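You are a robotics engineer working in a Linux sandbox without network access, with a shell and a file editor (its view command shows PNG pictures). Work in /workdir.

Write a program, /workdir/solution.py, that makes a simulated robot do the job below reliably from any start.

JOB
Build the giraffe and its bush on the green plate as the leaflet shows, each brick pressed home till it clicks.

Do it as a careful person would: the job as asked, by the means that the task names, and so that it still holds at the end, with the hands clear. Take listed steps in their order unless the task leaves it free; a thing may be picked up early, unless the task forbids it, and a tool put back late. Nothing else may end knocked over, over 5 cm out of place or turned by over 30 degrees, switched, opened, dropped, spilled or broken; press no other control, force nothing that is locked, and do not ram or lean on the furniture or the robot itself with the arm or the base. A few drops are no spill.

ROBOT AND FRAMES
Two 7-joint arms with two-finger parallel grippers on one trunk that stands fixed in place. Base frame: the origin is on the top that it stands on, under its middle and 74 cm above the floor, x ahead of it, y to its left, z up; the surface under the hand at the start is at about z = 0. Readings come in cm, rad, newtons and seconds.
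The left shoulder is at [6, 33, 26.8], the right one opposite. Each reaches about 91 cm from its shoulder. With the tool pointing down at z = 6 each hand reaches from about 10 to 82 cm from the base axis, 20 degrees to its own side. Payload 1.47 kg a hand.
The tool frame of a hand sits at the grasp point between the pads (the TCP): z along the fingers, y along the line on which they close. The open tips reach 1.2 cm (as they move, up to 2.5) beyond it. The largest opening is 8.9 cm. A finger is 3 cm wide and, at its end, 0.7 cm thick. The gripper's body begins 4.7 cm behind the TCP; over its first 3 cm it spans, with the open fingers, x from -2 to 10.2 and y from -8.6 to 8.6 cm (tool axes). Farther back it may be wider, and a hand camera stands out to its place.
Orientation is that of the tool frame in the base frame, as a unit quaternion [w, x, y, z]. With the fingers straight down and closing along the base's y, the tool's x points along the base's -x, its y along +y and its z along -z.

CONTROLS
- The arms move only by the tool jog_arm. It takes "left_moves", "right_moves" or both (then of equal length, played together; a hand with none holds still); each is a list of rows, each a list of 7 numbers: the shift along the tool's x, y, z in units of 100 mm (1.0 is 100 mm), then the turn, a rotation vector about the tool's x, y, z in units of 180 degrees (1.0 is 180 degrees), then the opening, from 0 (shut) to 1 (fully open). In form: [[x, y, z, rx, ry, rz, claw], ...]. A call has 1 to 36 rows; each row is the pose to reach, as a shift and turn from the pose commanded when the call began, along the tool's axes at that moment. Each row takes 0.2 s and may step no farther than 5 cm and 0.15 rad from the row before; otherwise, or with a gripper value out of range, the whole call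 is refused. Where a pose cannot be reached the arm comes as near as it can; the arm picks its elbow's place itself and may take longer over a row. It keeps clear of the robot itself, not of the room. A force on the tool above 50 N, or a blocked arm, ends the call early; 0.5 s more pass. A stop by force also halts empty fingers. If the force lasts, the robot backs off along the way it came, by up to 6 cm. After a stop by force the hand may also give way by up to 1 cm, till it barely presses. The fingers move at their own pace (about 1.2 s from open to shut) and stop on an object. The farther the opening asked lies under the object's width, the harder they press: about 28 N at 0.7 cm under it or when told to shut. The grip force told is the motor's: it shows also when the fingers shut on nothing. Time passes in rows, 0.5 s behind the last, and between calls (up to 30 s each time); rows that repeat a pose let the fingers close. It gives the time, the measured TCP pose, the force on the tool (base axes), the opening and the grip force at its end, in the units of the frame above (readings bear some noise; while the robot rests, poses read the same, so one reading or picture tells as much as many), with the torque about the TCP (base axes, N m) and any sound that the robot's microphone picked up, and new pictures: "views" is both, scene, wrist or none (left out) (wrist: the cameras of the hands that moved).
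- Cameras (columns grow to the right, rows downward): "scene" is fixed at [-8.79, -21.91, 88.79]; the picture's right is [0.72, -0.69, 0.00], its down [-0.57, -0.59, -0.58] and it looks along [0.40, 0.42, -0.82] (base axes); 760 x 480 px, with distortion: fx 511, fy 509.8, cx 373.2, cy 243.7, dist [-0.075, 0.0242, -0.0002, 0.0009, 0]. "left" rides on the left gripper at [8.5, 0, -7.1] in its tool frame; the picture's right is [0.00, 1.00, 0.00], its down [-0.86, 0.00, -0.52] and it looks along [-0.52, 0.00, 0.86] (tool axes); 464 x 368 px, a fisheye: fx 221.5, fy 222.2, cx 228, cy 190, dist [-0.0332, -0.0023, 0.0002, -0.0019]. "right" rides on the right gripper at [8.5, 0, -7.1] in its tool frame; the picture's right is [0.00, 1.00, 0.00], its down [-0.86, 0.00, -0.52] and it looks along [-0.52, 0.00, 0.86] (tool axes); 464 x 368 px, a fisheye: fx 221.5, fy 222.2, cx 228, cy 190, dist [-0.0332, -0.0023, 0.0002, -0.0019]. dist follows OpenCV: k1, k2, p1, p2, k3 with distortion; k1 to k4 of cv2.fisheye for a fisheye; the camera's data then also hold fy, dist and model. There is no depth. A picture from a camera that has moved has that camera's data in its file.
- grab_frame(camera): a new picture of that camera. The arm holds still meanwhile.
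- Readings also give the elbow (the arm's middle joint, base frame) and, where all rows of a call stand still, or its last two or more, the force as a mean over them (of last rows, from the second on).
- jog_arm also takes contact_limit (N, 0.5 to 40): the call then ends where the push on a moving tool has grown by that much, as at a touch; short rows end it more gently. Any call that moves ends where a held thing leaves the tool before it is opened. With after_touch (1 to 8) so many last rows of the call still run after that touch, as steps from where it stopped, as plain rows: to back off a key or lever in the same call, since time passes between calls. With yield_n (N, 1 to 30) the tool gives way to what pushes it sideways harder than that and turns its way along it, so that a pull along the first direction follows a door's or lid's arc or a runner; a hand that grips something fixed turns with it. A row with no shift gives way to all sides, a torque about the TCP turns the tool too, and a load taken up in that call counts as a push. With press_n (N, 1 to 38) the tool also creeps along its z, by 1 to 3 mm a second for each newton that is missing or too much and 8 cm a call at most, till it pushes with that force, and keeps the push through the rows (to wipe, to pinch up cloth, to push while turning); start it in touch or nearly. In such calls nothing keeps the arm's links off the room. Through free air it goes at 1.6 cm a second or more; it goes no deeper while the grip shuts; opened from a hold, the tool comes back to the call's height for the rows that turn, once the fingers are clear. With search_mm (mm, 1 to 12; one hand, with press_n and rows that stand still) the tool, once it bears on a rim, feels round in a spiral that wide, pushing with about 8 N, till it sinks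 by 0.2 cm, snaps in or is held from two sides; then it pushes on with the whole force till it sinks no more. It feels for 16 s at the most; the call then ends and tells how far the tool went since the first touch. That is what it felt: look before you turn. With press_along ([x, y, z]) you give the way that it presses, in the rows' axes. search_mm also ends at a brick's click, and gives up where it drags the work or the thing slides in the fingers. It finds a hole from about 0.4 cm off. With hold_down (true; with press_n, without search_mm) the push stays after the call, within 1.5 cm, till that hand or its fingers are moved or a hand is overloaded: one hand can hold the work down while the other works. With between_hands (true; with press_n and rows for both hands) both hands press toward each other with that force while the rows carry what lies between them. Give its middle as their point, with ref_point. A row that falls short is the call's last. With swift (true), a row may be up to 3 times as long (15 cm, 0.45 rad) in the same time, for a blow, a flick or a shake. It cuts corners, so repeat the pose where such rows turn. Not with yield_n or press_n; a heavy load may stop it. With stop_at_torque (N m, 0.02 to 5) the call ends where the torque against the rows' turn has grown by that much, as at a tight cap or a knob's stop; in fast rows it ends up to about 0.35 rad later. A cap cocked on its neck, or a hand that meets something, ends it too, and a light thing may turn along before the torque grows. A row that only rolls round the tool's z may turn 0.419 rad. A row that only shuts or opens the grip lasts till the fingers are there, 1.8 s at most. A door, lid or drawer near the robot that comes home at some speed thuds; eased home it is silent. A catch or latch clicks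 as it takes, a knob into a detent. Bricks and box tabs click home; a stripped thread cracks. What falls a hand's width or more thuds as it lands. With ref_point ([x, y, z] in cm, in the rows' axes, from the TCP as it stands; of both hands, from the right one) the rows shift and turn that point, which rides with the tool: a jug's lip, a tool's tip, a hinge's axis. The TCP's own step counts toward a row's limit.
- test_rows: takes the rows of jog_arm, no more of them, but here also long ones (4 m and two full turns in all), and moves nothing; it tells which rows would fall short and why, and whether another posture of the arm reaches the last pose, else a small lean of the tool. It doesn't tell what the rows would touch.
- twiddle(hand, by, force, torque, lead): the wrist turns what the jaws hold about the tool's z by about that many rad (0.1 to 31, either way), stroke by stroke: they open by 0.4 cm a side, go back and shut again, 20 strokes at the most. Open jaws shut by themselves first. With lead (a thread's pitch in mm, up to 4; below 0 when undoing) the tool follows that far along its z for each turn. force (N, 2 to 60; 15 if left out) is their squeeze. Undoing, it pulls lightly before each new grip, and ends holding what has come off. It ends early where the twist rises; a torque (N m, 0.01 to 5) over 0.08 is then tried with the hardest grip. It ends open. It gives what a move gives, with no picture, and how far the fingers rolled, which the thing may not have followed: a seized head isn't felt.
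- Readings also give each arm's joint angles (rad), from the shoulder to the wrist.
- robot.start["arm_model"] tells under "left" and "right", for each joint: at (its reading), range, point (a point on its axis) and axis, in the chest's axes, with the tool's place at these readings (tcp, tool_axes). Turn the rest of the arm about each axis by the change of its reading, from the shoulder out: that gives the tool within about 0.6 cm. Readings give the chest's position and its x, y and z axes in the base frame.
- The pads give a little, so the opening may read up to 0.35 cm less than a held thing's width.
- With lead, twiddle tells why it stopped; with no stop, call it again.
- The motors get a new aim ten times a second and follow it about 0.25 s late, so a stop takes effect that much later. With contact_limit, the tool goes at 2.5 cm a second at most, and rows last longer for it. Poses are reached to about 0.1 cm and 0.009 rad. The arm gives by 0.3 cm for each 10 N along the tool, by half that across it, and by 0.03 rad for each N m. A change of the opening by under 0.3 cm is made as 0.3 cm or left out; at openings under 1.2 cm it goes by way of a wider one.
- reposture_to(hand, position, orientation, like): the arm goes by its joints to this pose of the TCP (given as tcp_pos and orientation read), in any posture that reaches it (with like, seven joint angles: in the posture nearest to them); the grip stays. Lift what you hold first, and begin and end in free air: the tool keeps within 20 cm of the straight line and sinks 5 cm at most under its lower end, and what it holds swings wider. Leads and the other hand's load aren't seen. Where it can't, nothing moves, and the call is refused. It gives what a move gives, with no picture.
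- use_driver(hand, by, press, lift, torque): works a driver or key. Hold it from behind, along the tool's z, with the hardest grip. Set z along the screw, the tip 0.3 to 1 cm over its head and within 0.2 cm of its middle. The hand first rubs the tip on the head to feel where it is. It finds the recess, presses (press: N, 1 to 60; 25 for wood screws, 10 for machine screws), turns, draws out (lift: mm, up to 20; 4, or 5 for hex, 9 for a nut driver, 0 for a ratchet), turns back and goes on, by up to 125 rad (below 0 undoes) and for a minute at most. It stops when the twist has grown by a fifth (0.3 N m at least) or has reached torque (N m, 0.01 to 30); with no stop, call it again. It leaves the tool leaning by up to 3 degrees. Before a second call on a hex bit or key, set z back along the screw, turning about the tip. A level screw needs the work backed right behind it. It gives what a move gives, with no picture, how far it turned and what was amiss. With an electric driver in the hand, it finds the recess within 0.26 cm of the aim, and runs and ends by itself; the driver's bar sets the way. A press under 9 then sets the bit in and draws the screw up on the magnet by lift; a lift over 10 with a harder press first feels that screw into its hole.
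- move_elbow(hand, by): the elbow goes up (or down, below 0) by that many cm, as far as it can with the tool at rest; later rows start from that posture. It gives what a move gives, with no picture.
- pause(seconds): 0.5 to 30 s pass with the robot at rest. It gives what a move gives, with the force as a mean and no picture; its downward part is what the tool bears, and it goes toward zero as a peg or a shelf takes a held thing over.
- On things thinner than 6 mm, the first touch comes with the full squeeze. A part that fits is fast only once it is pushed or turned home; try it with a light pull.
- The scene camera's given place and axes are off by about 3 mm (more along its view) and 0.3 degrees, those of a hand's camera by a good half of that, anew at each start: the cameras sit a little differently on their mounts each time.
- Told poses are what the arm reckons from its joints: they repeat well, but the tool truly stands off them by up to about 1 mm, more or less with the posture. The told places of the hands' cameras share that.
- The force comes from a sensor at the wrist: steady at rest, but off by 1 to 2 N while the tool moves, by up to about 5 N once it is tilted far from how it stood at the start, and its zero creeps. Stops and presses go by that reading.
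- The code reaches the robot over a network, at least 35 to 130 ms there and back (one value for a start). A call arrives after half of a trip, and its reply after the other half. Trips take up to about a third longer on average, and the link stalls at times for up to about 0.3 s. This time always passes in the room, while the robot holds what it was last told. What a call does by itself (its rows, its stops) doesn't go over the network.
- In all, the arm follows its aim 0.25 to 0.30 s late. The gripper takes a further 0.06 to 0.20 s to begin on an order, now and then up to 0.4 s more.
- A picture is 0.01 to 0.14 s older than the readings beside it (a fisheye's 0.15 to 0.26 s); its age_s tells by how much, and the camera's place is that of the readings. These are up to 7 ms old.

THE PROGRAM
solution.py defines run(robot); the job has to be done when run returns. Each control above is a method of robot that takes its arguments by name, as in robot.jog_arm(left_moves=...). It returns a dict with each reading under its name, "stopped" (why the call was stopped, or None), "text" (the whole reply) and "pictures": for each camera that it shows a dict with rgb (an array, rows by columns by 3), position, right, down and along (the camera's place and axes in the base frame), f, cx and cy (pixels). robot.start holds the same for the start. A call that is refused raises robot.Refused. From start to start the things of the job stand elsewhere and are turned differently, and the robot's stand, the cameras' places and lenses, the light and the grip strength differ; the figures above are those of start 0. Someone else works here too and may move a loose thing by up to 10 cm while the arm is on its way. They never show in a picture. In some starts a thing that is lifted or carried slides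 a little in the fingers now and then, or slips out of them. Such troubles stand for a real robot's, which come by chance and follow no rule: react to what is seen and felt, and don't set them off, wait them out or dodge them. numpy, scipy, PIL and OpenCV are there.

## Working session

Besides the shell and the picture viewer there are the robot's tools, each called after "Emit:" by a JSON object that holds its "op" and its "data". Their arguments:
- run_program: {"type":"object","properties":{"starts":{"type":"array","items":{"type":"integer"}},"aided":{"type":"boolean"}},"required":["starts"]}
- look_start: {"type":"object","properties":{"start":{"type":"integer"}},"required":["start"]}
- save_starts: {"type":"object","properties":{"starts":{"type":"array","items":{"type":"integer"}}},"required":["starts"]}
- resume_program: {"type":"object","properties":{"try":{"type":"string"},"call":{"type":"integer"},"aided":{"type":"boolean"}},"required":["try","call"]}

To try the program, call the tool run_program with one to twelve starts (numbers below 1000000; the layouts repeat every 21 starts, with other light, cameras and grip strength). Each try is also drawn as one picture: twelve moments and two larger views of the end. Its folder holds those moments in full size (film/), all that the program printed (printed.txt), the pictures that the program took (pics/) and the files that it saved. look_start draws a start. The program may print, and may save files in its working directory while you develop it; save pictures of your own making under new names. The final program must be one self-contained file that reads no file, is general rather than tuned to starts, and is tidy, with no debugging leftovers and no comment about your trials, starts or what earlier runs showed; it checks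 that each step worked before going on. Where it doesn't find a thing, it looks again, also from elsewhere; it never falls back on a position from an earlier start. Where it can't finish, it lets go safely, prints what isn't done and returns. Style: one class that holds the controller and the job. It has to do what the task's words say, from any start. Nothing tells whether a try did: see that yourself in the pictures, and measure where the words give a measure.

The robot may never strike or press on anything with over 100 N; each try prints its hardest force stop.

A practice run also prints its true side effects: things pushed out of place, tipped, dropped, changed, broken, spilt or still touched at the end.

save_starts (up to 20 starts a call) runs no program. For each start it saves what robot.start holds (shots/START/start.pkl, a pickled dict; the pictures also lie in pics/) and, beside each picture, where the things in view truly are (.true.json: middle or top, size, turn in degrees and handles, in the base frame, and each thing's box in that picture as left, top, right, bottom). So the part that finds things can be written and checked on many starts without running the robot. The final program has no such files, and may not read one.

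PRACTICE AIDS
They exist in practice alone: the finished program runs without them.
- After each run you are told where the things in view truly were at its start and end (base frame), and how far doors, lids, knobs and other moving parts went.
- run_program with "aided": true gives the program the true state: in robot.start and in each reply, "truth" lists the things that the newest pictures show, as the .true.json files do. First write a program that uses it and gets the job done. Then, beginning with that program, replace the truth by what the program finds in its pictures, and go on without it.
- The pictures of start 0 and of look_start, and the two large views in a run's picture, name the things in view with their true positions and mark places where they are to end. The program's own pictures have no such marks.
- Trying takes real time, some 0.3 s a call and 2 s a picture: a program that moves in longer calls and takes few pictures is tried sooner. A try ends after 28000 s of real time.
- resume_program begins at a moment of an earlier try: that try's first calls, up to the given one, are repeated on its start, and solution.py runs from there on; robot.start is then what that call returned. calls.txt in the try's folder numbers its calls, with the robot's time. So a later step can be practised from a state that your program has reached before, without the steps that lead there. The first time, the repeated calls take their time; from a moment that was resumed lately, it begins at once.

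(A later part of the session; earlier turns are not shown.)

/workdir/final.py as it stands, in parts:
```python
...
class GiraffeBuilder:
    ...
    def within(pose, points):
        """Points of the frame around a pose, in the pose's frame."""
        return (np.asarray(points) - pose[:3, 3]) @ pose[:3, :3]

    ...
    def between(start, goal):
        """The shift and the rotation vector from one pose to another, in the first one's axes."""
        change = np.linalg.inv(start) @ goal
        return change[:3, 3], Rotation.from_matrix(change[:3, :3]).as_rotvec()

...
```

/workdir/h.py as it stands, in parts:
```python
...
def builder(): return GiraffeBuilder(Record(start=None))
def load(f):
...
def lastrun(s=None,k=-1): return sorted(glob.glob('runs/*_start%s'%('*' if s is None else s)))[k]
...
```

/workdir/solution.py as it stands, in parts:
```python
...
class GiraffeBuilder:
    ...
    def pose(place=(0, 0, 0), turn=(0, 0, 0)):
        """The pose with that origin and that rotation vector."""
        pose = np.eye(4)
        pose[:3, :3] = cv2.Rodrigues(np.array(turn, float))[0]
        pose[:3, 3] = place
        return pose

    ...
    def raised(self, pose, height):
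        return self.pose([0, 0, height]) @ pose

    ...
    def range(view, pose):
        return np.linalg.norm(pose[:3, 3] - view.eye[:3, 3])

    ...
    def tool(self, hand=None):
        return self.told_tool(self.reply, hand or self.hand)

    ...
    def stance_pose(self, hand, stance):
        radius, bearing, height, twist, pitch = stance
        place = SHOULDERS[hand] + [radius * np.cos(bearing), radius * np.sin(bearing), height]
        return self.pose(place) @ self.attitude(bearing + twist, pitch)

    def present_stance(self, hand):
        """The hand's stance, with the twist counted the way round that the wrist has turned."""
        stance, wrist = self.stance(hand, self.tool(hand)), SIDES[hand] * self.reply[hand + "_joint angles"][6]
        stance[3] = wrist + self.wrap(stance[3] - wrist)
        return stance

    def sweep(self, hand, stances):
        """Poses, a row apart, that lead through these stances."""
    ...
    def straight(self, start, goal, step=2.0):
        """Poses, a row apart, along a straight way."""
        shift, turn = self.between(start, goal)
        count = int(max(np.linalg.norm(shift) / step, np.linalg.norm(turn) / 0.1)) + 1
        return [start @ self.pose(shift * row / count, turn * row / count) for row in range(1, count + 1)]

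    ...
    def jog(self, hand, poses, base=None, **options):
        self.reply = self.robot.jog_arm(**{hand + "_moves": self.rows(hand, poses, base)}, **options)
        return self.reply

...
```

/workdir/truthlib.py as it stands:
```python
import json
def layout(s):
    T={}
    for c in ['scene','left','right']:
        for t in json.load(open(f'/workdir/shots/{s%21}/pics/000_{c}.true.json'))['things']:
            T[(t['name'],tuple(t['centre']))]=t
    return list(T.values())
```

```bash
cd /workdir && cat > e5.py <<'E'

import pickle
np.set_printoptions(precision=2, suppress=True, linewidth=200)
def run(robot):
    B = GiraffeBuilder(robot); h='left'
    cmd = B.tool(h); LOG=[]
    def go(poses, tag, **k):
        nonlocal cmd
        B.jog(h, poses, base=cmd, **k); cmd = poses[-1]
        LOG.append((tag, cmd, B.tool(h), B.reply[h+'_joint angles'], B.reply['clock']))
    goal = B.stance_pose(h, [26, -0.7, 8, 0.25, 0])
    P = B.sweep(h, [B.present_stance(h), np.array([26,-0.7,30,0.25,0])])
    for i in range(0,len(P),30): go(P[i:i+30],'go')
    go(B.straight(cmd, B.raised(goal,6),3),'go')
    go(B.straight(cmd, goal,1),'go')
    for i in range(3): go([cmd]*2,'still')
    for ax in range(3):
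        for sg in (1,-1,-1,1):
            for i in range(6):
                d=np.zeros(3); d[ax]=0.03*sg
                go([B.pose(d)@cmd],'step%d%+d'%(ax,sg))
    for i in range(6):
        go(B.straight(cmd,B.raised(goal,0.6),0.3),'up'); go(B.straight(cmd,goal,0.3),'down')
    for i in range(4):
        go(B.straight(cmd,B.raised(goal,4),1),'up4'); go(B.straight(cmd,goal,1),'down4')
    for i in range(4):
        W=[B.pose([a*np.cos(k*np.pi/2),a*np.sin(k*np.pi/2),0])@goal for k,a in enumerate(np.linspace(.25,0,12))]
        go(W,'wiggle')
    for i in range(3):
        go(B.straight(cmd,B.raised(goal,0.6),0.3),'up'); go(B.straight(cmd,goal,0.15),'downcl',contact_limit=5)
    pickle.dump(LOG,open('e5.pkl','wb'))
E
cat src/[0-5]*.py e5.py > solution.py
```

```text
(no output)
```

Emit:
{"op": "run_program", "data": {"starts": [5]}}

```text
start 5: the program ran to its end; ended at 122 s after 108 calls; force stops 0; side effects: none; picture: runs/013_start5/film.png
truly, at the start (base frame, cm): green base plate middle [25.5, 16.5, 0.5], turned -23.0 degrees; brown two-by-two brick middle [16.6, 48.5, 1.2], turned -51.0 degrees; brown two-by-two brick middle [21.3, 57.4, 1.2], turned -71.0 degrees; light green round brick middle [23.6, 31.8, 1.2], turned 176.0 degrees; yellow two-by-two brick middle [35.1, 31.8, 1.2], turned -160.0 degrees; yellow two-by-two brick middle [41.3, 48.8, 1.2], turned 137.0 degrees; yellow two-by-six brick middle [26.2, -15.0, 1.2], turned -48.0 degrees; yellow two-by-two sloped brick middle [38.7, 42.6, 1.2], turned 55.0 degrees; orange two-by-two brick middle [31.6, 49.6, 1.2], turned -173.0 degrees; yellow two-by-two brick middle [22.1, 51.1, 1.2], turned -97.0 degrees; yellow two-by-two sloped brick middle [24.0, 37.3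, 1.2], turned 6.0 degrees; orange two-by-two brick middle [29.5, 41.9, 1.2], turned -87.0 degrees; yellow two-by-two brick middle [28.9, 56.0, 1.2], turned 164.0 degrees; orange two-by-two brick middle [18.4, 42.1, 1.2], turned 68.0 degrees; yellow two-by-three brick middle [22.6, -2.9, 1.2], turned -63.0 degrees; yellow two-by-three sloped brick middle [28.7, 3.3, 1.2], turned 89.0 degrees
truly, at the end (base frame, cm): green base plate middle [25.5, 16.5, 0.5], turned -23.0 degrees; brown two-by-two brick middle [16.6, 48.5, 1.2], turned -51.0 degrees; brown two-by-two brick middle [21.3, 57.4, 1.2], turned -71.0 degrees; light green round brick middle [23.6, 31.8, 1.2], turned 176.0 degrees; yellow two-by-two brick middle [35.1, 31.8, 1.2], turned -160.0 degrees; yellow two-by-two brick middle [41.3, 48.8, 1.2], turned 137.0 degrees; yellow two-by-six brick middle [26.2, -15.0, 1.2], turned -48.0 degrees; yellow two-by-two sloped brick middle [38.7, 42.6, 1.2], turned 55.0 degrees; orange two-by-two brick middle [31.6, 49.6, 1.2], turned -173.0 degrees; yellow two-by-two brick middle [22.1, 51.1, 1.2], turned -97.0 degrees; yellow two-by-two sloped brick middle [24.0, 37.3, 1.2], turned 6.0 degrees; orange two-by-two brick middle [29.5, 41.9, 1.2], turned -87.0 degrees; yellow two-by-two brick middle [28.9, 56.0, 1.2], turned 164.0 degrees; orange two-by-two brick middle [18.4, 42.1, 1.2], turned 68.0 degrees; yellow two-by-three brick middle [22.6, -2.9, 1.2], turned -63.0 degrees; yellow two-by-three sloped brick middle [28.7, 3.3, 1.2], turned 89.0 degrees
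```

```bash
cd /workdir && python - <<'E'
from h import *
L=pickle.load(open('runs/013_start5/e5.pkl','rb'))
B=builder()
g=L[3][1]
np.set_printoptions(precision=2,suppress=True,linewidth=200,sign=' ',floatmode='fixed')
for tag,c,m,j,t in L:
    e=(m-c)[:3,3]; r=np.degrees(Rotation.from_matrix(m[:3,:3]@c[:3,:3].T).as_rotvec())
    print(tag.ljust(8),(c-g)[:3,3],'err',e,'rot',r, t)
E
```

```text
go       [  0.00   0.00  22.00] err [-0.12 -0.03 -0.10] rot [ 0.11 -0.03  0.13] 6.2
go       [-0.00 -0.00  6.00] err [-0.05 -0.05 -0.04] rot [ 0.16  0.20  0.24] 8.1
go       [ 0.00  0.00  0.00] err [-0.06 -0.01 -0.03] rot [ 0.03  0.11  0.24] 10.2
still    [ 0.00  0.00  0.00] err [-0.05 -0.01 -0.01] rot [ 0.03  0.11  0.24] 11.2
still    [ 0.00  0.00  0.00] err [-0.05 -0.01 -0.01] rot [ 0.03  0.11  0.24] 12.3
still    [ 0.00  0.00  0.00] err [-0.05 -0.01 -0.01] rot [ 0.03  0.11  0.24] 13.3
step0+1  [ 0.03  0.00  0.00] err [ 0.00 -0.04 -0.04] rot [ 0.03  0.11  0.24] 14.2
step0+1  [ 0.06  0.00  0.00] err [-0.02 -0.04 -0.03] rot [ 0.03  0.11  0.24] 15.1
step0+1  [ 0.09  0.00  0.00] err [-0.06 -0.04 -0.03] rot [ 0.03  0.11  0.24] 15.9
step0+1  [ 0.12  0.00  0.00] err [-0.09 -0.04 -0.03] rot [ 0.03  0.11  0.24] 16.8
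step0+1  [ 0.15  0.00  0.00] err [-0.04 -0.09 -0.03] rot [ 0.03  0.11  0.24] 17.7
step0+1  [ 0.18  0.00  0.00] err [-0.06 -0.09 -0.03] rot [ 0.03  0.11  0.24] 18.5
step0-1  [ 0.15  0.00  0.00] err [-0.03 -0.09 -0.03] rot [ 0.03  0.11  0.24] 19.4
step0-1  [ 0.12  0.00  0.00] err [ 0.00 -0.09 -0.03] rot [ 0.03  0.11  0.24] 20.2
step0-1  [ 0.09  0.00  0.00] err [-0.05 -0.03 -0.02] rot [ 0.03  0.11  0.24] 21.1
step0-1  [ 0.06  0.00  0.00] err [-0.03 -0.03 -0.03] rot [ 0.03  0.11  0.24] 21.9
step0-1  [ 0.03  0.00  0.00] err [ 0.00 -0.03 -0.03] rot [ 0.03  0.11  0.24] 22.8
step0-1  [ 0.00  0.00  0.00] err [ 0.03 -0.03 -0.03] rot [ 0.03  0.11  0.24] 23.8
step0-1  [-0.03  0.00  0.00] err [-0.04  0.01 -0.02] rot [ 0.03  0.11  0.24] 24.6
step0-1  [-0.06  0.00  0.00] err [-0.01  0.01 -0.02] rot [ 0.03  0.11  0.24] 25.5
step0-1  [-0.09  0.00  0.00] err [ 0.02  0.01 -0.02] rot [ 0.03  0.11  0.24] 26.4
step0-1  [-0.12  0.00  0.00] err [-0.03  0.04 -0.04] rot [ 0.03  0.11  0.24] 27.3
step0-1  [-0.15  0.00  0.00] err [ 0.00  0.04 -0.04] rot [ 0.03  0.11  0.24] 28.1
step0-1  [-0.18  0.00  0.00] err [ 0.03  0.04 -0.04] rot [ 0.03  0.11  0.24] 29.0
step0+1  [-0.15  0.00  0.00] err [ 0.00  0.04 -0.04] rot [ 0.03  0.11  0.24] 29.9
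step0+1  [-0.12  0.00  0.00] err [-0.03  0.04 -0.04] rot [ 0.03  0.11  0.24] 30.7
step0+1  [-0.09  0.00  0.00] err [-0.06  0.04 -0.04] rot [ 0.03  0.11  0.24] 31.6
step0+1  [-0.06  0.00  0.00] err [ 0.02 -0.00 -0.02] rot [ 0.03  0.11  0.24] 32.5
step0+1  [-0.03  0.00  0.00] err [-0.01 -0.00 -0.02] rot [ 0.03  0.11  0.24] 33.3
step0+1  [ 0.00  0.00  0.00] err [-0.04 -0.00 -0.02] rot [ 0.03  0.11  0.24] 34.2
step1+1  [ 0.00  0.03  0.00] err [-0.04 -0.03 -0.02] rot [ 0.03  0.11  0.24] 35.0
step1+1  [ 0.00  0.06  0.00] err [-0.04 -0.06 -0.02] rot [ 0.03  0.11  0.24] 35.9
step1+1  [ 0.00  0.09  0.00] err [-0.02 -0.00 -0.04] rot [ 0.03  0.11  0.24] 36.7
step1+1  [ 0.00  0.12  0.00] err [-0.02 -0.04 -0.04] rot [ 0.03  0.11  0.24] 37.6
step1+1  [ 0.00  0.15  0.00] err [-0.02 -0.07 -0.04] rot [ 0.03  0.11  0.24] 38.5
step1+1  [ 0.00  0.18  0.00] err [ 0.04  0.01 -0.03] rot [ 0.03  0.11  0.24] 39.3
step1-1  [ 0.00  0.15  0.00] err [ 0.04  0.03 -0.03] rot [ 0.03  0.11  0.24] 40.2
step1-1  [ 0.00  0.12  0.00] err [-0.02 -0.03 -0.05] rot [ 0.03  0.11  0.24] 41.0
step1-1  [ 0.00  0.09  0.00] err [-0.02  0.01 -0.05] rot [ 0.03  0.11  0.24] 41.9
step1-1  [ 0.00  0.06  0.00] err [-0.02  0.04 -0.05] rot [ 0.03  0.11  0.24] 42.7
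step1-1  [ 0.00  0.03  0.00] err [-0.05 -0.05 -0.04] rot [ 0.03  0.11  0.24] 43.6
step1-1  [ 0.00  0.00  0.00] err [-0.05 -0.01 -0.04] rot [ 0.03  0.11  0.24] 44.5
step1-1  [ 0.00 -0.03  0.00] err [-0.05  0.02 -0.04] rot [ 0.03  0.11  0.24] 45.3
step1-1  [ 0.00 -0.06  0.00] err [ 0.00 -0.07 -0.04] rot [ 0.03  0.11  0.24] 46.2
step1-1  [ 0.00 -0.09  0.00] err [ 0.01 -0.04 -0.03] rot [ 0.03  0.11  0.24] 47.2
step1-1  [ 0.00 -0.12  0.00] err [ 0.01 -0.01 -0.04] rot [ 0.03  0.11  0.24] 48.1
step1-1  [ 0.00 -0.15  0.00] err [ 0.01  0.02 -0.04] rot [ 0.03  0.11  0.24] 49.0
step1-1  [ 0.00 -0.18  0.00] err [-0.02 -0.05 -0.05] rot [ 0.03  0.11  0.24] 50.1
step1+1  [ 0.00 -0.15  0.00] err [-0.02 -0.08 -0.05] rot [ 0.03  0.11  0.24] 50.9
step1+1  [ 0.00 -0.12  0.00] err [ 0.02 -0.00 -0.06] rot [ 0.03  0.11  0.24] 51.8
step1+1  [ 0.00 -0.09  0.00] err [ 0.02 -0.03 -0.06] rot [ 0.03  0.11  0.24] 52.7
step1+1  [ 0.00 -0.06  0.00] err [ 0.01 -0.06 -0.06] rot [ 0.03  0.11  0.24] 53.5
step1+1  [ 0.00 -0.03  0.00] err [-0.07  0.01 -0.06] rot [ 0.03  0.11  0.24] 54.4
step1+1  [ 0.00  0.00  0.00] err [-0.07 -0.01 -0.07] rot [ 0.03  0.11  0.24] 55.2
step2+1  [ 0.00  0.00  0.03] err [-0.07 -0.01 -0.10] rot [ 0.03  0.11  0.24] 56.1
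step2+1  [ 0.00  0.00  0.06] err [-0.05 -0.00 -0.01] rot [ 0.03  0.11  0.24] 57.0
step2+1  [ 0.00  0.00  0.09] err [-0.06 -0.00 -0.05] rot [ 0.03  0.11  0.24] 57.8
step2+1  [ 0.00  0.00  0.12] err [-0.06 -0.00 -0.08] rot [ 0.03  0.11  0.24] 58.7
step2+1  [ 0.00  0.00  0.15] err [-0.04 -0.00 -0.01] rot [ 0.03  0.11  0.24] 59.6
step2+1  [ 0.00  0.00  0.18] err [-0.05 -0.00 -0.04] rot [ 0.03  0.11  0.24] 60.5
step2-1  [ 0.00  0.00  0.15] err [-0.05 -0.00 -0.01] rot [ 0.03  0.11  0.24] 61.3
step2-1  [ 0.00  0.00  0.12] err [-0.05 -0.00  0.02] rot [ 0.03  0.11  0.24] 62.1
step2-1  [ 0.00  0.00  0.09] err [-0.03  0.01 -0.06] rot [ 0.03  0.11  0.24] 63.0
step2-1  [ 0.00  0.00  0.06] err [-0.03  0.01 -0.03] rot [ 0.03  0.11  0.24] 63.9
step2-1  [ 0.00  0.00  0.03] err [-0.03  0.01  0.00] rot [ 0.03  0.11  0.24] 64.7
step2-1  [ 0.00  0.00 -0.00] err [-0.04 -0.00 -0.07] rot [ 0.03  0.11  0.24] 65.6
step2-1  [ 0.00  0.00 -0.03] err [-0.04  0.01 -0.04] rot [ 0.03  0.11  0.24] 66.5
step2-1  [ 0.00  0.00 -0.06] err [-0.04  0.01 -0.01] rot [ 0.03  0.11  0.24] 67.3
step2-1  [ 0.00  0.00 -0.09] err [-0.04  0.01  0.02] rot [ 0.03  0.11  0.24] 68.2
step2-1  [ 0.00  0.00 -0.12] err [-0.05 -0.00 -0.06] rot [ 0.03  0.11  0.24] 69.0
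step2-1  [ 0.00  0.00 -0.15] err [-0.05 -0.00 -0.02] rot [ 0.03  0.11  0.24] 69.9
step2-1  [ 0.00  0.00 -0.18] err [-0.05 -0.00  0.01] rot [ 0.03  0.11  0.24] 70.8
step2+1  [ 0.00  0.00 -0.15] err [-0.05 -0.00 -0.02] rot [ 0.03  0.11  0.24] 71.6
step2+1  [ 0.00  0.00 -0.12] err [-0.05 -0.00 -0.05] rot [ 0.03  0.11  0.24] 72.5
step2+1  [ 0.00  0.00 -0.09] err [-0.05 -0.00 -0.08] rot [ 0.03  0.11  0.24] 73.3
step2+1  [ 0.00  0.00 -0.06] err [-0.03 -0.01 -0.01] rot [ 0.03  0.11  0.24] 74.2
step2+1  [ 0.00  0.00 -0.03] err [-0.04 -0.01 -0.05] rot [ 0.03  0.11  0.24] 75.1
step2+1  [ 0.00  0.00 -0.00] err [-0.04 -0.01 -0.08] rot [ 0.03  0.11  0.24] 75.9
up       [ 0.00 -0.00  0.60] err [-0.01 -0.00 -0.07] rot [ 0.03  0.11  0.24] 77.2
down     [ 0.00 -0.00  0.00] err [-0.01 -0.02 -0.04] rot [ 0.03  0.11  0.24] 78.5
up       [ 0.00 -0.00  0.60] err [-0.04 -0.00 -0.08] rot [ 0.00 -0.00  0.24] 79.5
down     [ 0.00 -0.00  0.00] err [ 0.00 -0.01 -0.06] rot [ 0.03  0.11  0.24] 80.6
up       [ 0.00 -0.00  0.60] err [-0.02 -0.02 -0.01] rot [ 0.00 -0.00  0.24] 81.6
down     [ 0.00 -0.00  0.00] err [-0.02 -0.03 -0.06] rot [ 0.03  0.11  0.24] 82.7
up       [ 0.00 -0.00  0.60] err [-0.01 -0.02 -0.04] rot [ 0.03  0.11  0.24] 83.7
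down     [ 0.00 -0.00  0.00] err [-0.05 -0.05  0.00] rot [ 0.03  0.11  0.24] 84.8
up       [ 0.00 -0.00  0.60] err [-0.08 -0.01 -0.06] rot [ 0.03  0.11  0.24] 85.8
down     [ 0.00 -0.00  0.00] err [-0.05 -0.06 -0.03] rot [ 0.03  0.11  0.24] 86.9
up       [ 0.00 -0.00  0.60] err [ 0.00 -0.03 -0.05] rot [ 0.03  0.11  0.24] 88.0
down     [ 0.00 -0.00  0.00] err [-0.01 -0.03 -0.06] rot [ 0.03  0.11  0.24] 89.0
up4      [ 0.00 -0.00  4.00] err [ 0.02 -0.04 -0.06] rot [ 0.00 -0.00  0.24] 90.7
down4    [ 0.00 -0.00  0.00] err [-0.02 -0.02 -0.02] rot [ 0.03  0.11  0.24] 92.4
up4      [ 0.00 -0.00  4.00] err [-0.02  0.05 -0.03] rot [ 0.00 -0.00  0.24] 94.0
down4    [ 0.00 -0.00  0.00] err [-0.05 -0.02 -0.02] rot [ 0.03  0.11  0.24] 95.8
up4      [ 0.00 -0.00  4.00] err [-0.01  0.01 -0.04] rot [ 0.00 -0.00  0.24] 97.5
down4    [ 0.00 -0.00  0.00] err [-0.08  0.01 -0.05] rot [ 0.03  0.11  0.24] 99.2
up4      [ 0.00 -0.00  4.00] err [-0.05  0.02 -0.03] rot [-0.03 -0.11 -0.23] 100.8
down4    [ 0.00 -0.00  0.00] err [-0.04 -0.03 -0.07] rot [ 0.00 -0.00 -0.23] 102.5
wiggle   [-0.00 -0.00  0.00] err [-0.03  0.01 -0.03] rot [ 0.00 -0.00 -0.09] 105.5
wiggle   [-0.00 -0.00  0.00] err [ 0.01 -0.00 -0.05] rot [ 0.00 -0.00 -0.09] 108.6
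wiggle   [-0.00 -0.00  0.00] err [-0.07 -0.03 -0.07] rot [-0.03 -0.11 -0.23] 111.7
wiggle   [-0.00 -0.00  0.00] err [-0.02 -0.03 -0.06] rot [ 0.00 -0.00 -0.23] 114.8
up       [ 0.00 -0.00  0.60] err [-0.04 -0.02  0.00] rot [-0.03 -0.11 -0.09] 115.8
downcl   [ 0.00 -0.00  0.00] err [-0.03 -0.05 -0.10] rot [ 0.00 -0.00 -0.09] 117.3
up       [ 0.00 -0.00  0.60] err [-0.02 -0.06 -0.03] rot [-0.03 -0.11 -0.09] 118.3
downcl   [ 0.00 -0.00  0.00] err [ 0.03 -0.00 -0.02] rot [ 0.00 -0.00 -0.09] 119.8
up       [ 0.00 -0.00  0.60] err [ 0.01  0.01 -0.03] rot [-0.03 -0.11 -0.23] 120.9
downcl   [ 0.00 -0.00  0.00] err [ 0.01 -0.03 -0.03] rot [ 0.00 -0.00 -0.09] 122.3
```

```bash
cd /workdir && python - <<'E'
from h import *
L=pickle.load(open('runs/013_start5/e5.pkl','rb'))
B=builder()
g=L[3][1]
np.set_printoptions(precision=3,suppress=True,linewidth=200,sign=' ',floatmode='fixed')
prev=None
for tag,c,m,j,t in L:
    a=B.within(g,c[:3,3]); b=B.within(g,m[:3,3])
    if prev is not None and np.abs(b-prev).max()>0.025: print(tag.ljust(8),a,b,'err',b-a,'jump',b-prev)
    prev=b
E
```

```text
go       [-0.000  0.000 -6.000] [-0.019  0.065 -5.960] err [-0.019  0.065  0.040] jump [ 0.072 -0.012 15.940]
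go       [ 0.000  0.000  0.000] [-0.046  0.034  0.030] err [-0.046  0.034  0.030] jump [-0.026 -0.032  5.990]
step0+1  [ 0.027 -0.013 -0.000] [ 0.048  0.021  0.040] err [ 0.021  0.035  0.040] jump [ 0.085 -0.008  0.030]
step0+1  [ 0.135 -0.065 -0.000] [ 0.142  0.032  0.030] err [ 0.007  0.097  0.030] jump [ 0.094  0.010  0.000]
step0-1  [ 0.081 -0.039 -0.000] [ 0.053  0.008  0.020] err [-0.028  0.047  0.020] jump [-0.098 -0.019 -0.010]
step0-1  [-0.027  0.013  0.000] [-0.064  0.020  0.020] err [-0.037  0.007  0.020] jump [-0.107  0.007 -0.010]
step0-1  [-0.108  0.052  0.000] [-0.149  0.028  0.040] err [-0.041 -0.024  0.040] jump [-0.085  0.008  0.020]
step0+1  [-0.054  0.026  0.000] [-0.032  0.016  0.020] err [ 0.022 -0.010  0.020] jump [ 0.116 -0.012 -0.020]
step1+1  [-0.039 -0.081 -0.000] [-0.053 -0.074  0.040] err [-0.014  0.007  0.040] jump [-0.021 -0.090  0.020]
step1+1  [-0.078 -0.162 -0.000] [-0.043 -0.190  0.030] err [ 0.036 -0.028  0.030] jump [ 0.006 -0.125 -0.010]
step1-1  [-0.052 -0.108 -0.000] [-0.053 -0.074  0.050] err [-0.001  0.034  0.050] jump [-0.015  0.107  0.020]
step1-1  [-0.013 -0.027 -0.000] [-0.032  0.038  0.040] err [-0.019  0.065  0.040] jump [ 0.025  0.121 -0.010]
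step1-1  [ 0.026  0.054  0.000] [ 0.060  0.116  0.040] err [ 0.034  0.062  0.040] jump [ 0.097  0.086  0.000]
step1-1  [ 0.078  0.162  0.000] [ 0.086  0.214  0.050] err [ 0.008  0.052  0.050] jump [ 0.016  0.103  0.010]
step1+1  [ 0.052  0.108  0.000] [ 0.074  0.098  0.060] err [ 0.022 -0.010  0.060] jump [-0.012 -0.116  0.010]
step1+1  [ 0.013  0.027  0.000] [-0.050  0.047  0.060] err [-0.064  0.020  0.060] jump [-0.116 -0.055 -0.000]
step2+1  [ 0.000  0.000 -0.060] [-0.041  0.020 -0.050] err [-0.041  0.020  0.010] jump [ 0.014 -0.018 -0.120]
step2+1  [ 0.000  0.000 -0.150] [-0.032  0.016 -0.140] err [-0.032  0.016  0.010] jump [ 0.018 -0.009 -0.100]
step2-1  [ 0.000  0.000 -0.090] [-0.028  0.003 -0.030] err [-0.028  0.003  0.060] jump [ 0.014 -0.018  0.110]
step2-1  [-0.000 -0.000  0.000] [-0.032  0.016  0.070] err [-0.032  0.016  0.070] jump [-0.005  0.013  0.100]
step2-1  [-0.000 -0.000  0.120] [-0.041  0.020  0.180] err [-0.041  0.020  0.060] jump [-0.005  0.013  0.110]
step2+1  [-0.000 -0.000  0.060] [-0.019  0.021  0.070] err [-0.019  0.021  0.010] jump [ 0.022  0.000 -0.100]
up       [ 0.000  0.000 -0.600] [-0.005  0.003 -0.530] err [-0.005  0.003  0.070] jump [ 0.023 -0.022 -0.610]
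down     [ 0.000  0.000  0.000] [ 0.004  0.021  0.040] err [ 0.004  0.021  0.040] jump [ 0.009  0.018  0.570]
up       [ 0.000  0.000 -0.600] [-0.032  0.016 -0.520] err [-0.032  0.016  0.080] jump [-0.036 -0.005 -0.560]
down     [ 0.000  0.000  0.000] [ 0.008  0.008  0.060] err [ 0.008  0.008  0.060] jump [ 0.040 -0.008  0.580]
up       [ 0.000  0.000 -0.600] [-0.005  0.025 -0.590] err [-0.005  0.025  0.010] jump [-0.014  0.018 -0.650]
down     [ 0.000  0.000  0.000] [-0.001  0.034  0.060] err [-0.001  0.034  0.060] jump [ 0.004  0.009  0.650]
up       [ 0.000  0.000 -0.600] [ 0.004  0.021 -0.560] err [ 0.004  0.021  0.040] jump [ 0.005 -0.013 -0.620]
down     [ 0.000  0.000  0.000] [-0.019  0.065  0.000] err [-0.019  0.065  0.000] jump [-0.023  0.044  0.560]
up       [ 0.000  0.000 -0.600] [-0.064  0.042 -0.540] err [-0.064  0.042  0.060] jump [-0.044 -0.023 -0.540]
down     [ 0.000  0.000  0.000] [-0.015  0.074  0.030] err [-0.015  0.074  0.030] jump [ 0.049  0.032  0.570]
up       [ 0.000  0.000 -0.600] [ 0.017  0.026 -0.550] err [ 0.017  0.026  0.050] jump [ 0.032 -0.049 -0.580]
down     [ 0.000  0.000  0.000] [ 0.008  0.030  0.060] err [ 0.008  0.030  0.060] jump [-0.009  0.004  0.610]
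up4      [ 0.000  0.000 -4.000] [ 0.039  0.026 -3.940] err [ 0.039  0.026  0.060] jump [ 0.031 -0.004 -4.000]
down4    [ 0.000  0.000  0.000] [-0.005  0.025  0.020] err [-0.005  0.025  0.020] jump [-0.045 -0.001  3.960]
up4      [ 0.000  0.000 -4.000] [-0.036 -0.038 -3.970] err [-0.036 -0.038  0.030] jump [-0.030 -0.063 -3.990]
down4    [ 0.000  0.000  0.000] [-0.032  0.038  0.020] err [-0.032  0.038  0.020] jump [ 0.003  0.076  3.990]
up4      [ 0.000  0.000 -4.000] [-0.010 -0.006 -3.960] err [-0.010 -0.006  0.040] jump [ 0.023 -0.044 -3.980]
down4    [ 0.000  0.000  0.000] [-0.073  0.024  0.050] err [-0.073  0.024  0.050] jump [-0.063  0.030  4.010]
up4      [ 0.000  0.000 -4.000] [-0.050  0.002 -3.970] err [-0.050  0.002  0.030] jump [ 0.023 -0.022 -4.020]
down4    [ 0.000  0.000  0.000] [-0.019  0.043  0.070] err [-0.019  0.043  0.070] jump [ 0.031  0.041  4.040]
wiggle   [-0.000  0.000  0.000] [-0.028  0.003  0.030] err [-0.028  0.003  0.030] jump [-0.008 -0.040 -0.040]
wiggle   [-0.000  0.000  0.000] [ 0.013 -0.006  0.050] err [ 0.013 -0.006  0.050] jump [ 0.040 -0.008  0.020]
wiggle   [-0.000  0.000  0.000] [-0.046  0.056  0.070] err [-0.046  0.056  0.070] jump [-0.059  0.062  0.020]
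wiggle   [-0.000  0.000  0.000] [-0.001  0.034  0.060] err [-0.001  0.034  0.060] jump [ 0.045 -0.022 -0.010]
up       [ 0.000  0.000 -0.600] [-0.023  0.034 -0.600] err [-0.023  0.034  0.000] jump [-0.022 -0.000 -0.660]
downcl   [ 0.000  0.000  0.000] [-0.001  0.057  0.100] err [-0.001  0.057  0.100] jump [ 0.022  0.023  0.700]
up       [ 0.000  0.000 -0.600] [ 0.012  0.061 -0.570] err [ 0.012  0.061  0.030] jump [ 0.013  0.005 -0.670]
downcl   [ 0.000  0.000  0.000] [ 0.031 -0.015  0.020] err [ 0.031 -0.015  0.020] jump [ 0.019 -0.076  0.590]
up       [ 0.000  0.000 -0.600] [ 0.008 -0.015 -0.570] err [ 0.008 -0.015  0.030] jump [-0.022 -0.000 -0.590]
downcl   [ 0.000  0.000  0.000] [ 0.026  0.021  0.030] err [ 0.026  0.021  0.030] jump [ 0.017  0.036  0.600]
```

```bash
cd /workdir && cat > e5.py <<'E'

import pickle
np.set_printoptions(precision=2, suppress=True, linewidth=200)
def run(robot):
    B = GiraffeBuilder(robot); h='left'
    cmd = B.tool(h); LOG=[]
    def log(tag): LOG.append((tag, cmd, B.tool(h), B.reply[h+'_joint angles'], B.reply['clock']))
    def go(poses, tag, **k):
        nonlocal cmd
        B.jog(h, poses, base=cmd, **k); cmd = poses[-1]; log(tag)
    goal = B.stance_pose(h, [26, -0.7, 8, 0.25, 0])
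    P = B.sweep(h, [B.present_stance(h), np.array([26,-0.7,30,0.25,0])])
    for i in range(0,len(P),30): go(P[i:i+30],'go')
    go(B.straight(cmd, B.raised(goal,6),3),'go')
    go(B.straight(cmd, goal,1),'go')
    rng=np.random.default_rng(0)
    for i in range(8):
        cmd=goal@B.pose(rng.uniform(-.1,.1,3),rng.uniform(-.005,.005,3))
        x,y,z,w=Rotation.from_matrix(cmd[:3,:3]).as_quat()
        try:
            B.reply=robot.reposture_to(hand=h,position=list(map(float,cmd[:3,3])),orientation=list(map(float,[w,x,y,z])),like=B.reply[h+'_joint angles']); log('repost')
        except robot.Refused as e: print(e)
        go([B.raised(cmd,-.2)],'down'); go([B.raised(cmd,-.2)],'down')
    for i in range(8):
        go([cmd@B.pose([.03,0,0])],'yield',yield_n=25)
    for i in range(4):
        go([cmd@B.pose([.03,0,0])],'cl',contact_limit=25)
    B.reply=robot.move_elbow(hand=h,by=-3); log('elbow')
    go([cmd],'still')
    B.reply=robot.move_elbow(hand=h,by=30); log('elbow')
    go([cmd],'still')
    pickle.dump(LOG,open('e5.pkl','wb'))
E
cat src/[0-5]*.py e5.py > solution.py
```

```text
(no output)
```

Emit:
{"op": "run_program", "data": {"starts": [5]}}

```text
start 5: the program ran to its end; ended at 46 s after 43 calls; force stops 0; side effects: none; picture: runs/014_start5/film.png
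truly, at the start (base frame, cm): green base plate middle [25.5, 16.5, 0.5], turned -23.0 degrees; brown two-by-two brick middle [16.6, 48.5, 1.2], turned -51.0 degrees; brown two-by-two brick middle [21.3, 57.4, 1.2], turned -71.0 degrees; light green round brick middle [23.6, 31.8, 1.2], turned 176.0 degrees; yellow two-by-two brick middle [35.1, 31.8, 1.2], turned -160.0 degrees; yellow two-by-two brick middle [41.3, 48.8, 1.2], turned 137.0 degrees; yellow two-by-six brick middle [26.2, -15.0, 1.2], turned -48.0 degrees; yellow two-by-two sloped brick middle [38.7, 42.6, 1.2], turned 55.0 degrees; orange two-by-two brick middle [31.6, 49.6, 1.2], turned -173.0 degrees; yellow two-by-two brick middle [22.1, 51.1, 1.2], turned -97.0 degrees; yellow two-by-two sloped brick middle [24.0, 37.3, 1.2], turned 6.0 degrees; orange two-by-two brick middle [29.5, 41.9, 1.2], turned -87.0 degrees; yellow two-by-two brick middle [28.9, 56.0, 1.2], turned 164.0 degrees; orange two-by-two brick middle [18.4, 42.1, 1.2], turned 68.0 degrees; yellow two-by-three brick middle [22.6, -2.9, 1.2], turned -63.0 degrees; yellow two-by-three sloped brick middle [28.7, 3.3, 1.2], turned 89.0 degrees
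truly, at the end (base frame, cm): green base plate middle [25.5, 16.5, 0.5], turned -23.0 degrees; brown two-by-two brick middle [16.6, 48.5, 1.2], turned -51.0 degrees; brown two-by-two brick middle [21.3, 57.4, 1.2], turned -71.0 degrees; light green round brick middle [23.6, 31.8, 1.2], turned 176.0 degrees; yellow two-by-two brick middle [35.1, 31.8, 1.2], turned -160.0 degrees; yellow two-by-two brick middle [41.3, 48.8, 1.2], turned 137.0 degrees; yellow two-by-six brick middle [26.2, -15.0, 1.2], turned -48.0 degrees; yellow two-by-two sloped brick middle [38.7, 42.6, 1.2], turned 55.0 degrees; orange two-by-two brick middle [31.6, 49.6, 1.2], turned -173.0 degrees; yellow two-by-two brick middle [22.1, 51.1, 1.2], turned -97.0 degrees; yellow two-by-two sloped brick middle [24.0, 37.3, 1.2], turned 6.0 degrees; orange two-by-two brick middle [29.5, 41.9, 1.2], turned -87.0 degrees; yellow two-by-two brick middle [28.9, 56.0, 1.2], turned 164.0 degrees; orange two-by-two brick middle [18.4, 42.1, 1.2], turned 68.0 degrees; yellow two-by-three brick middle [22.6, -2.9, 1.2], turned -63.0 degrees; yellow two-by-three sloped brick middle [28.7, 3.3, 1.2], turned 89.0 degrees
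```

```bash
cd /workdir; python - <<'E'
from h import *
L=pickle.load(open(lastrun()+'/e5.pkl','rb'))
B=builder()
g=L[2][1]
np.set_printoptions(precision=3,suppress=True,linewidth=200,sign=' ',floatmode='fixed')
for tag,c,m,j,t in L:
    a=B.within(g,c[:3,3]); b=B.within(g,m[:3,3])
    print(tag.ljust(8),a,'err',b-a,np.degrees(B.between(c,m)[1]).round(2),t)
E
```

```text
go       [ -0.000  -0.000 -22.000] err [-0.091  0.078  0.100] [ 0.110 -0.030 -0.130] 6.2
go       [-0.000  0.000 -6.000] err [-0.019  0.065  0.040] [ 0.060 -0.250 -0.240] 8.1
go       [ 0.000  0.000  0.000] err [-0.046  0.034  0.030] [-0.030 -0.110 -0.240] 10.2
repost   [ 0.027 -0.046 -0.092] err [ 0.030  0.041  0.002] [-0.230  0.170 -0.140] 11.1
down     [ 0.027 -0.046  0.108] err [ 0.039  0.036  0.012] [-0.090  0.260 -0.000] 11.9
down     [ 0.027 -0.046  0.308] err [ 0.003  0.032  0.022] [-0.090  0.260 -0.000] 12.8
repost   [ 0.021  0.046  0.009] err [ 0.004  0.020  0.011] [-0.150  0.270  0.040] 13.7
down     [ 0.021  0.046  0.209] err [ 0.026  0.043  0.001] [-0.170  0.150  0.040] 14.5
down     [ 0.021  0.046  0.409] err [-0.023  0.033  0.031] [-0.170  0.150  0.040] 15.4
repost   [ 0.071 -0.093  0.046] err [ 0.049  0.035  0.034] [ 0.260  0.130 -0.260] 16.3
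down     [ 0.071 -0.093  0.246] err [-0.049  0.038  0.034] [-0.070  0.200 -0.040] 17.2
down     [ 0.071 -0.093  0.446] err [ 0.014  0.030 -0.006] [-0.180  0.230  0.070] 18.0
repost   [-0.040 -0.015 -0.094] err [ 0.004  0.022 -0.036] [-0.180  0.230  0.150] 18.9
down     [-0.040 -0.015  0.106] err [ 0.012  0.040 -0.016] [-0.150  0.340  0.150] 19.8
down     [-0.040 -0.015  0.306] err [-0.010  0.040 -0.016] [-0.180  0.230  0.010] 20.6
repost   [ 0.023 -0.023  0.099] err [ 0.058 -0.049  0.001] [-0.200  0.230  0.010] 21.5
down     [ 0.023 -0.023  0.299] err [ 0.026 -0.045  0.051] [-0.200  0.230  0.010] 22.6
down     [ 0.023 -0.023  0.499] err [ 0.044 -0.053  0.031] [-0.200  0.230  0.010] 23.5
repost   [ 0.038 -0.022 -0.073] err [-0.024 -0.051  0.053] [-0.040 -0.150 -0.130] 24.4
down     [ 0.038 -0.022  0.127] err [ 0.011 -0.023 -0.047] [-0.040 -0.150 -0.270] 25.2
down     [ 0.038 -0.022  0.327] err [ 0.029 -0.032 -0.037] [-0.040 -0.150 -0.270] 26.1
repost   [-0.003  0.078  0.087] err [-0.025 -0.031  0.023] [ 0.170 -0.180 -0.280] 27.0
down     [-0.003  0.078  0.287] err [ 0.001 -0.021  0.003] [ 0.170 -0.180 -0.280] 27.9
down     [-0.003  0.078  0.487] err [-0.012 -0.048  0.023] [ 0.170 -0.180 -0.280] 28.7
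repost   [ 0.019 -0.032 -0.022] err [-0.050 -0.019  0.012] [-0.140  0.020  0.020] 29.6
down     [ 0.019 -0.032  0.178] err [-0.023 -0.032 -0.038] [-0.140  0.020  0.020] 30.5
down     [ 0.019 -0.032  0.378] err [-0.032 -0.005  0.022] [-0.140  0.020  0.020] 31.4
yield    [ 0.049 -0.032  0.378] err [-0.049 -0.000  0.012] [-0.140  0.020  0.020] 32.2
yield    [ 0.079 -0.032  0.378] err [ 0.042 -0.026 -0.028] [-0.140  0.020  0.020] 33.1
yield    [ 0.109 -0.032  0.379] err [ 0.012 -0.026 -0.029] [-0.140  0.020  0.020] 34.0
yield    [ 0.139 -0.032  0.379] err [-0.018 -0.026 -0.029] [-0.140  0.020  0.020] 34.9
yield    [ 0.169 -0.032  0.379] err [-0.048 -0.026 -0.029] [-0.140  0.020  0.020] 35.7
yield    [ 0.199 -0.032  0.379] err [ 0.025 -0.020  0.001] [-0.140  0.020  0.020] 36.6
yield    [ 0.229 -0.032  0.379] err [-0.005 -0.020 -0.009] [-0.140  0.020  0.020] 37.5
yield    [ 0.259 -0.032  0.379] err [-0.035 -0.020  0.001] [-0.140  0.020  0.020] 38.3
cl       [ 0.289 -0.032  0.379] err [ 0.042 -0.005  0.011] [-0.140  0.020  0.020] 39.2
cl       [ 0.319 -0.032  0.379] err [ 0.012 -0.005  0.001] [-0.140  0.020  0.020] 40.0
cl       [ 0.349 -0.032  0.379] err [-0.018 -0.005  0.001] [-0.140  0.020  0.020] 40.9
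cl       [ 0.379 -0.032  0.379] err [ 0.020 -0.049  0.011] [-0.270 -0.070  0.020] 41.8
elbow    [ 0.379 -0.032  0.379] err [ 0.024 -0.040  0.001] [-0.140  0.020  0.020] 42.9
still    [ 0.379 -0.032  0.379] err [ 0.015 -0.036  0.001] [-0.140  0.020  0.020] 43.8
elbow    [ 0.379 -0.032  0.379] err [-0.003 -0.049  0.031] [-0.140  0.020  0.020] 45.2
still    [ 0.379 -0.032  0.379] err [ 0.037 -0.035 -0.009] [-0.140  0.020  0.020] 46.1
```

```bash
cd /workdir && cat truthlib.py; python - <<'E'
from h import *
for s in range(21):
    T=layout(s); T=list(T.values()) if isinstance(T,dict) else T
    p=[t for t in T if 'plate' in t['name']][0]
    d=sorted((round(np.hypot(*(np.subtract(t['centre'][:2],p['centre'][:2]))),1),t['name'][:22]) for t in T if t is not p)
    print(s,len(T),p['centre'][:2],round(p['yaw']),[x[0] for x in d[:4]], sum('one' in t['name'] or ('brown' in t['name'] and 'round' in t['name']) for t in T))
print(T[0])
E
```

```text
import json
def layout(s):
    T={}
    for c in ['scene','left','right']:
        for t in json.load(open(f'/workdir/shots/{s%21}/pics/000_{c}.true.json'))['things']:
            T[(t['name'],tuple(t['centre']))]=t
    return list(T.values())
0 16 [26.1, 19.9] 152 [np.float64(14.4), np.float64(16.2), np.float64(17.7), np.float64(17.9)] 0
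1 16 [25.8, 13.6] 16 [np.float64(16.5), np.float64(18.8), np.float64(22.5), np.float64(23.3)] 0
2 16 [27.7, 13.6] 28 [np.float64(14.1), np.float64(14.4), np.float64(18.6), np.float64(18.7)] 0
3 16 [27.6, 20.7] -99 [np.float64(12.7), np.float64(14.0), np.float64(15.3), np.float64(18.2)] 0
4 16 [25.2, 13.5] -171 [np.float64(11.1), np.float64(17.0), np.float64(19.7), np.float64(21.2)] 0
5 16 [25.5, 16.5] -23 [np.float64(13.6), np.float64(15.4), np.float64(18.1), np.float64(19.6)] 0
6 16 [26.6, 14.9] -179 [np.float64(14.2), np.float64(15.7), np.float64(16.0), np.float64(19.4)] 0
7 16 [26.2, 11.0] -176 [np.float64(17.3), np.float64(17.8), np.float64(18.6), np.float64(20.2)] 0
8 16 [25.9, 21.3] 103 [np.float64(11.6), np.float64(16.9), np.float64(17.0), np.float64(18.5)] 0
9 16 [29.0, 17.2] -104 [np.float64(15.5), np.float64(18.0), np.float64(19.6), np.float64(21.6)] 0
10 16 [20.6, -17.7] -73 [np.float64(12.3), np.float64(17.9), np.float64(18.8), np.float64(19.5)] 0
11 16 [31.7, 16.0] 21 [np.float64(13.9), np.float64(15.8), np.float64(17.3), np.float64(18.6)] 0
12 16 [25.1, 14.1] 114 [np.float64(12.9), np.float64(16.6), np.float64(17.8), np.float64(19.3)] 0
13 16 [33.8, 15.0] 19 [np.float64(13.9), np.float64(17.8), np.float64(19.9), np.float64(20.9)] 0
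14 16 [31.8, 16.9] 160 [np.float64(17.8), np.float64(18.3), np.float64(18.6), np.float64(21.6)] 0
15 16 [27.3, 21.0] 124 [np.float64(11.8), np.float64(18.5), np.float64(19.8), np.float64(22.1)] 0
16 16 [30.9, 13.8] -108 [np.float64(16.2), np.float64(17.8), np.float64(19.5), np.float64(19.6)] 0
17 16 [21.3, 20.0] -164 [np.float64(11.9), np.float64(14.3), np.float64(14.6), np.float64(17.9)] 0
18 16 [27.1, 16.2] -81 [np.float64(13.3), np.float64(16.6), np.float64(17.3), np.float64(21.8)] 0
19 16 [22.9, -21.0] -171 [np.float64(14.6), np.float64(18.5), np.float64(19.8), np.float64(21.2)] 0
20 16 [29.4, 20.5] 116 [np.float64(13.4), np.float64(13.8), np.float64(17.7), np.float64(19.9)] 0
{'name': 'green base plate', 'centre': [29.4, 20.5, 0.5], 'size': [12.8, 9.6, 1.1], 'yaw': 116.0, 'tilt': 0, 'foot_top_z': [0.0, 1.1], 'box': [263, 32, 347, 113]}
```

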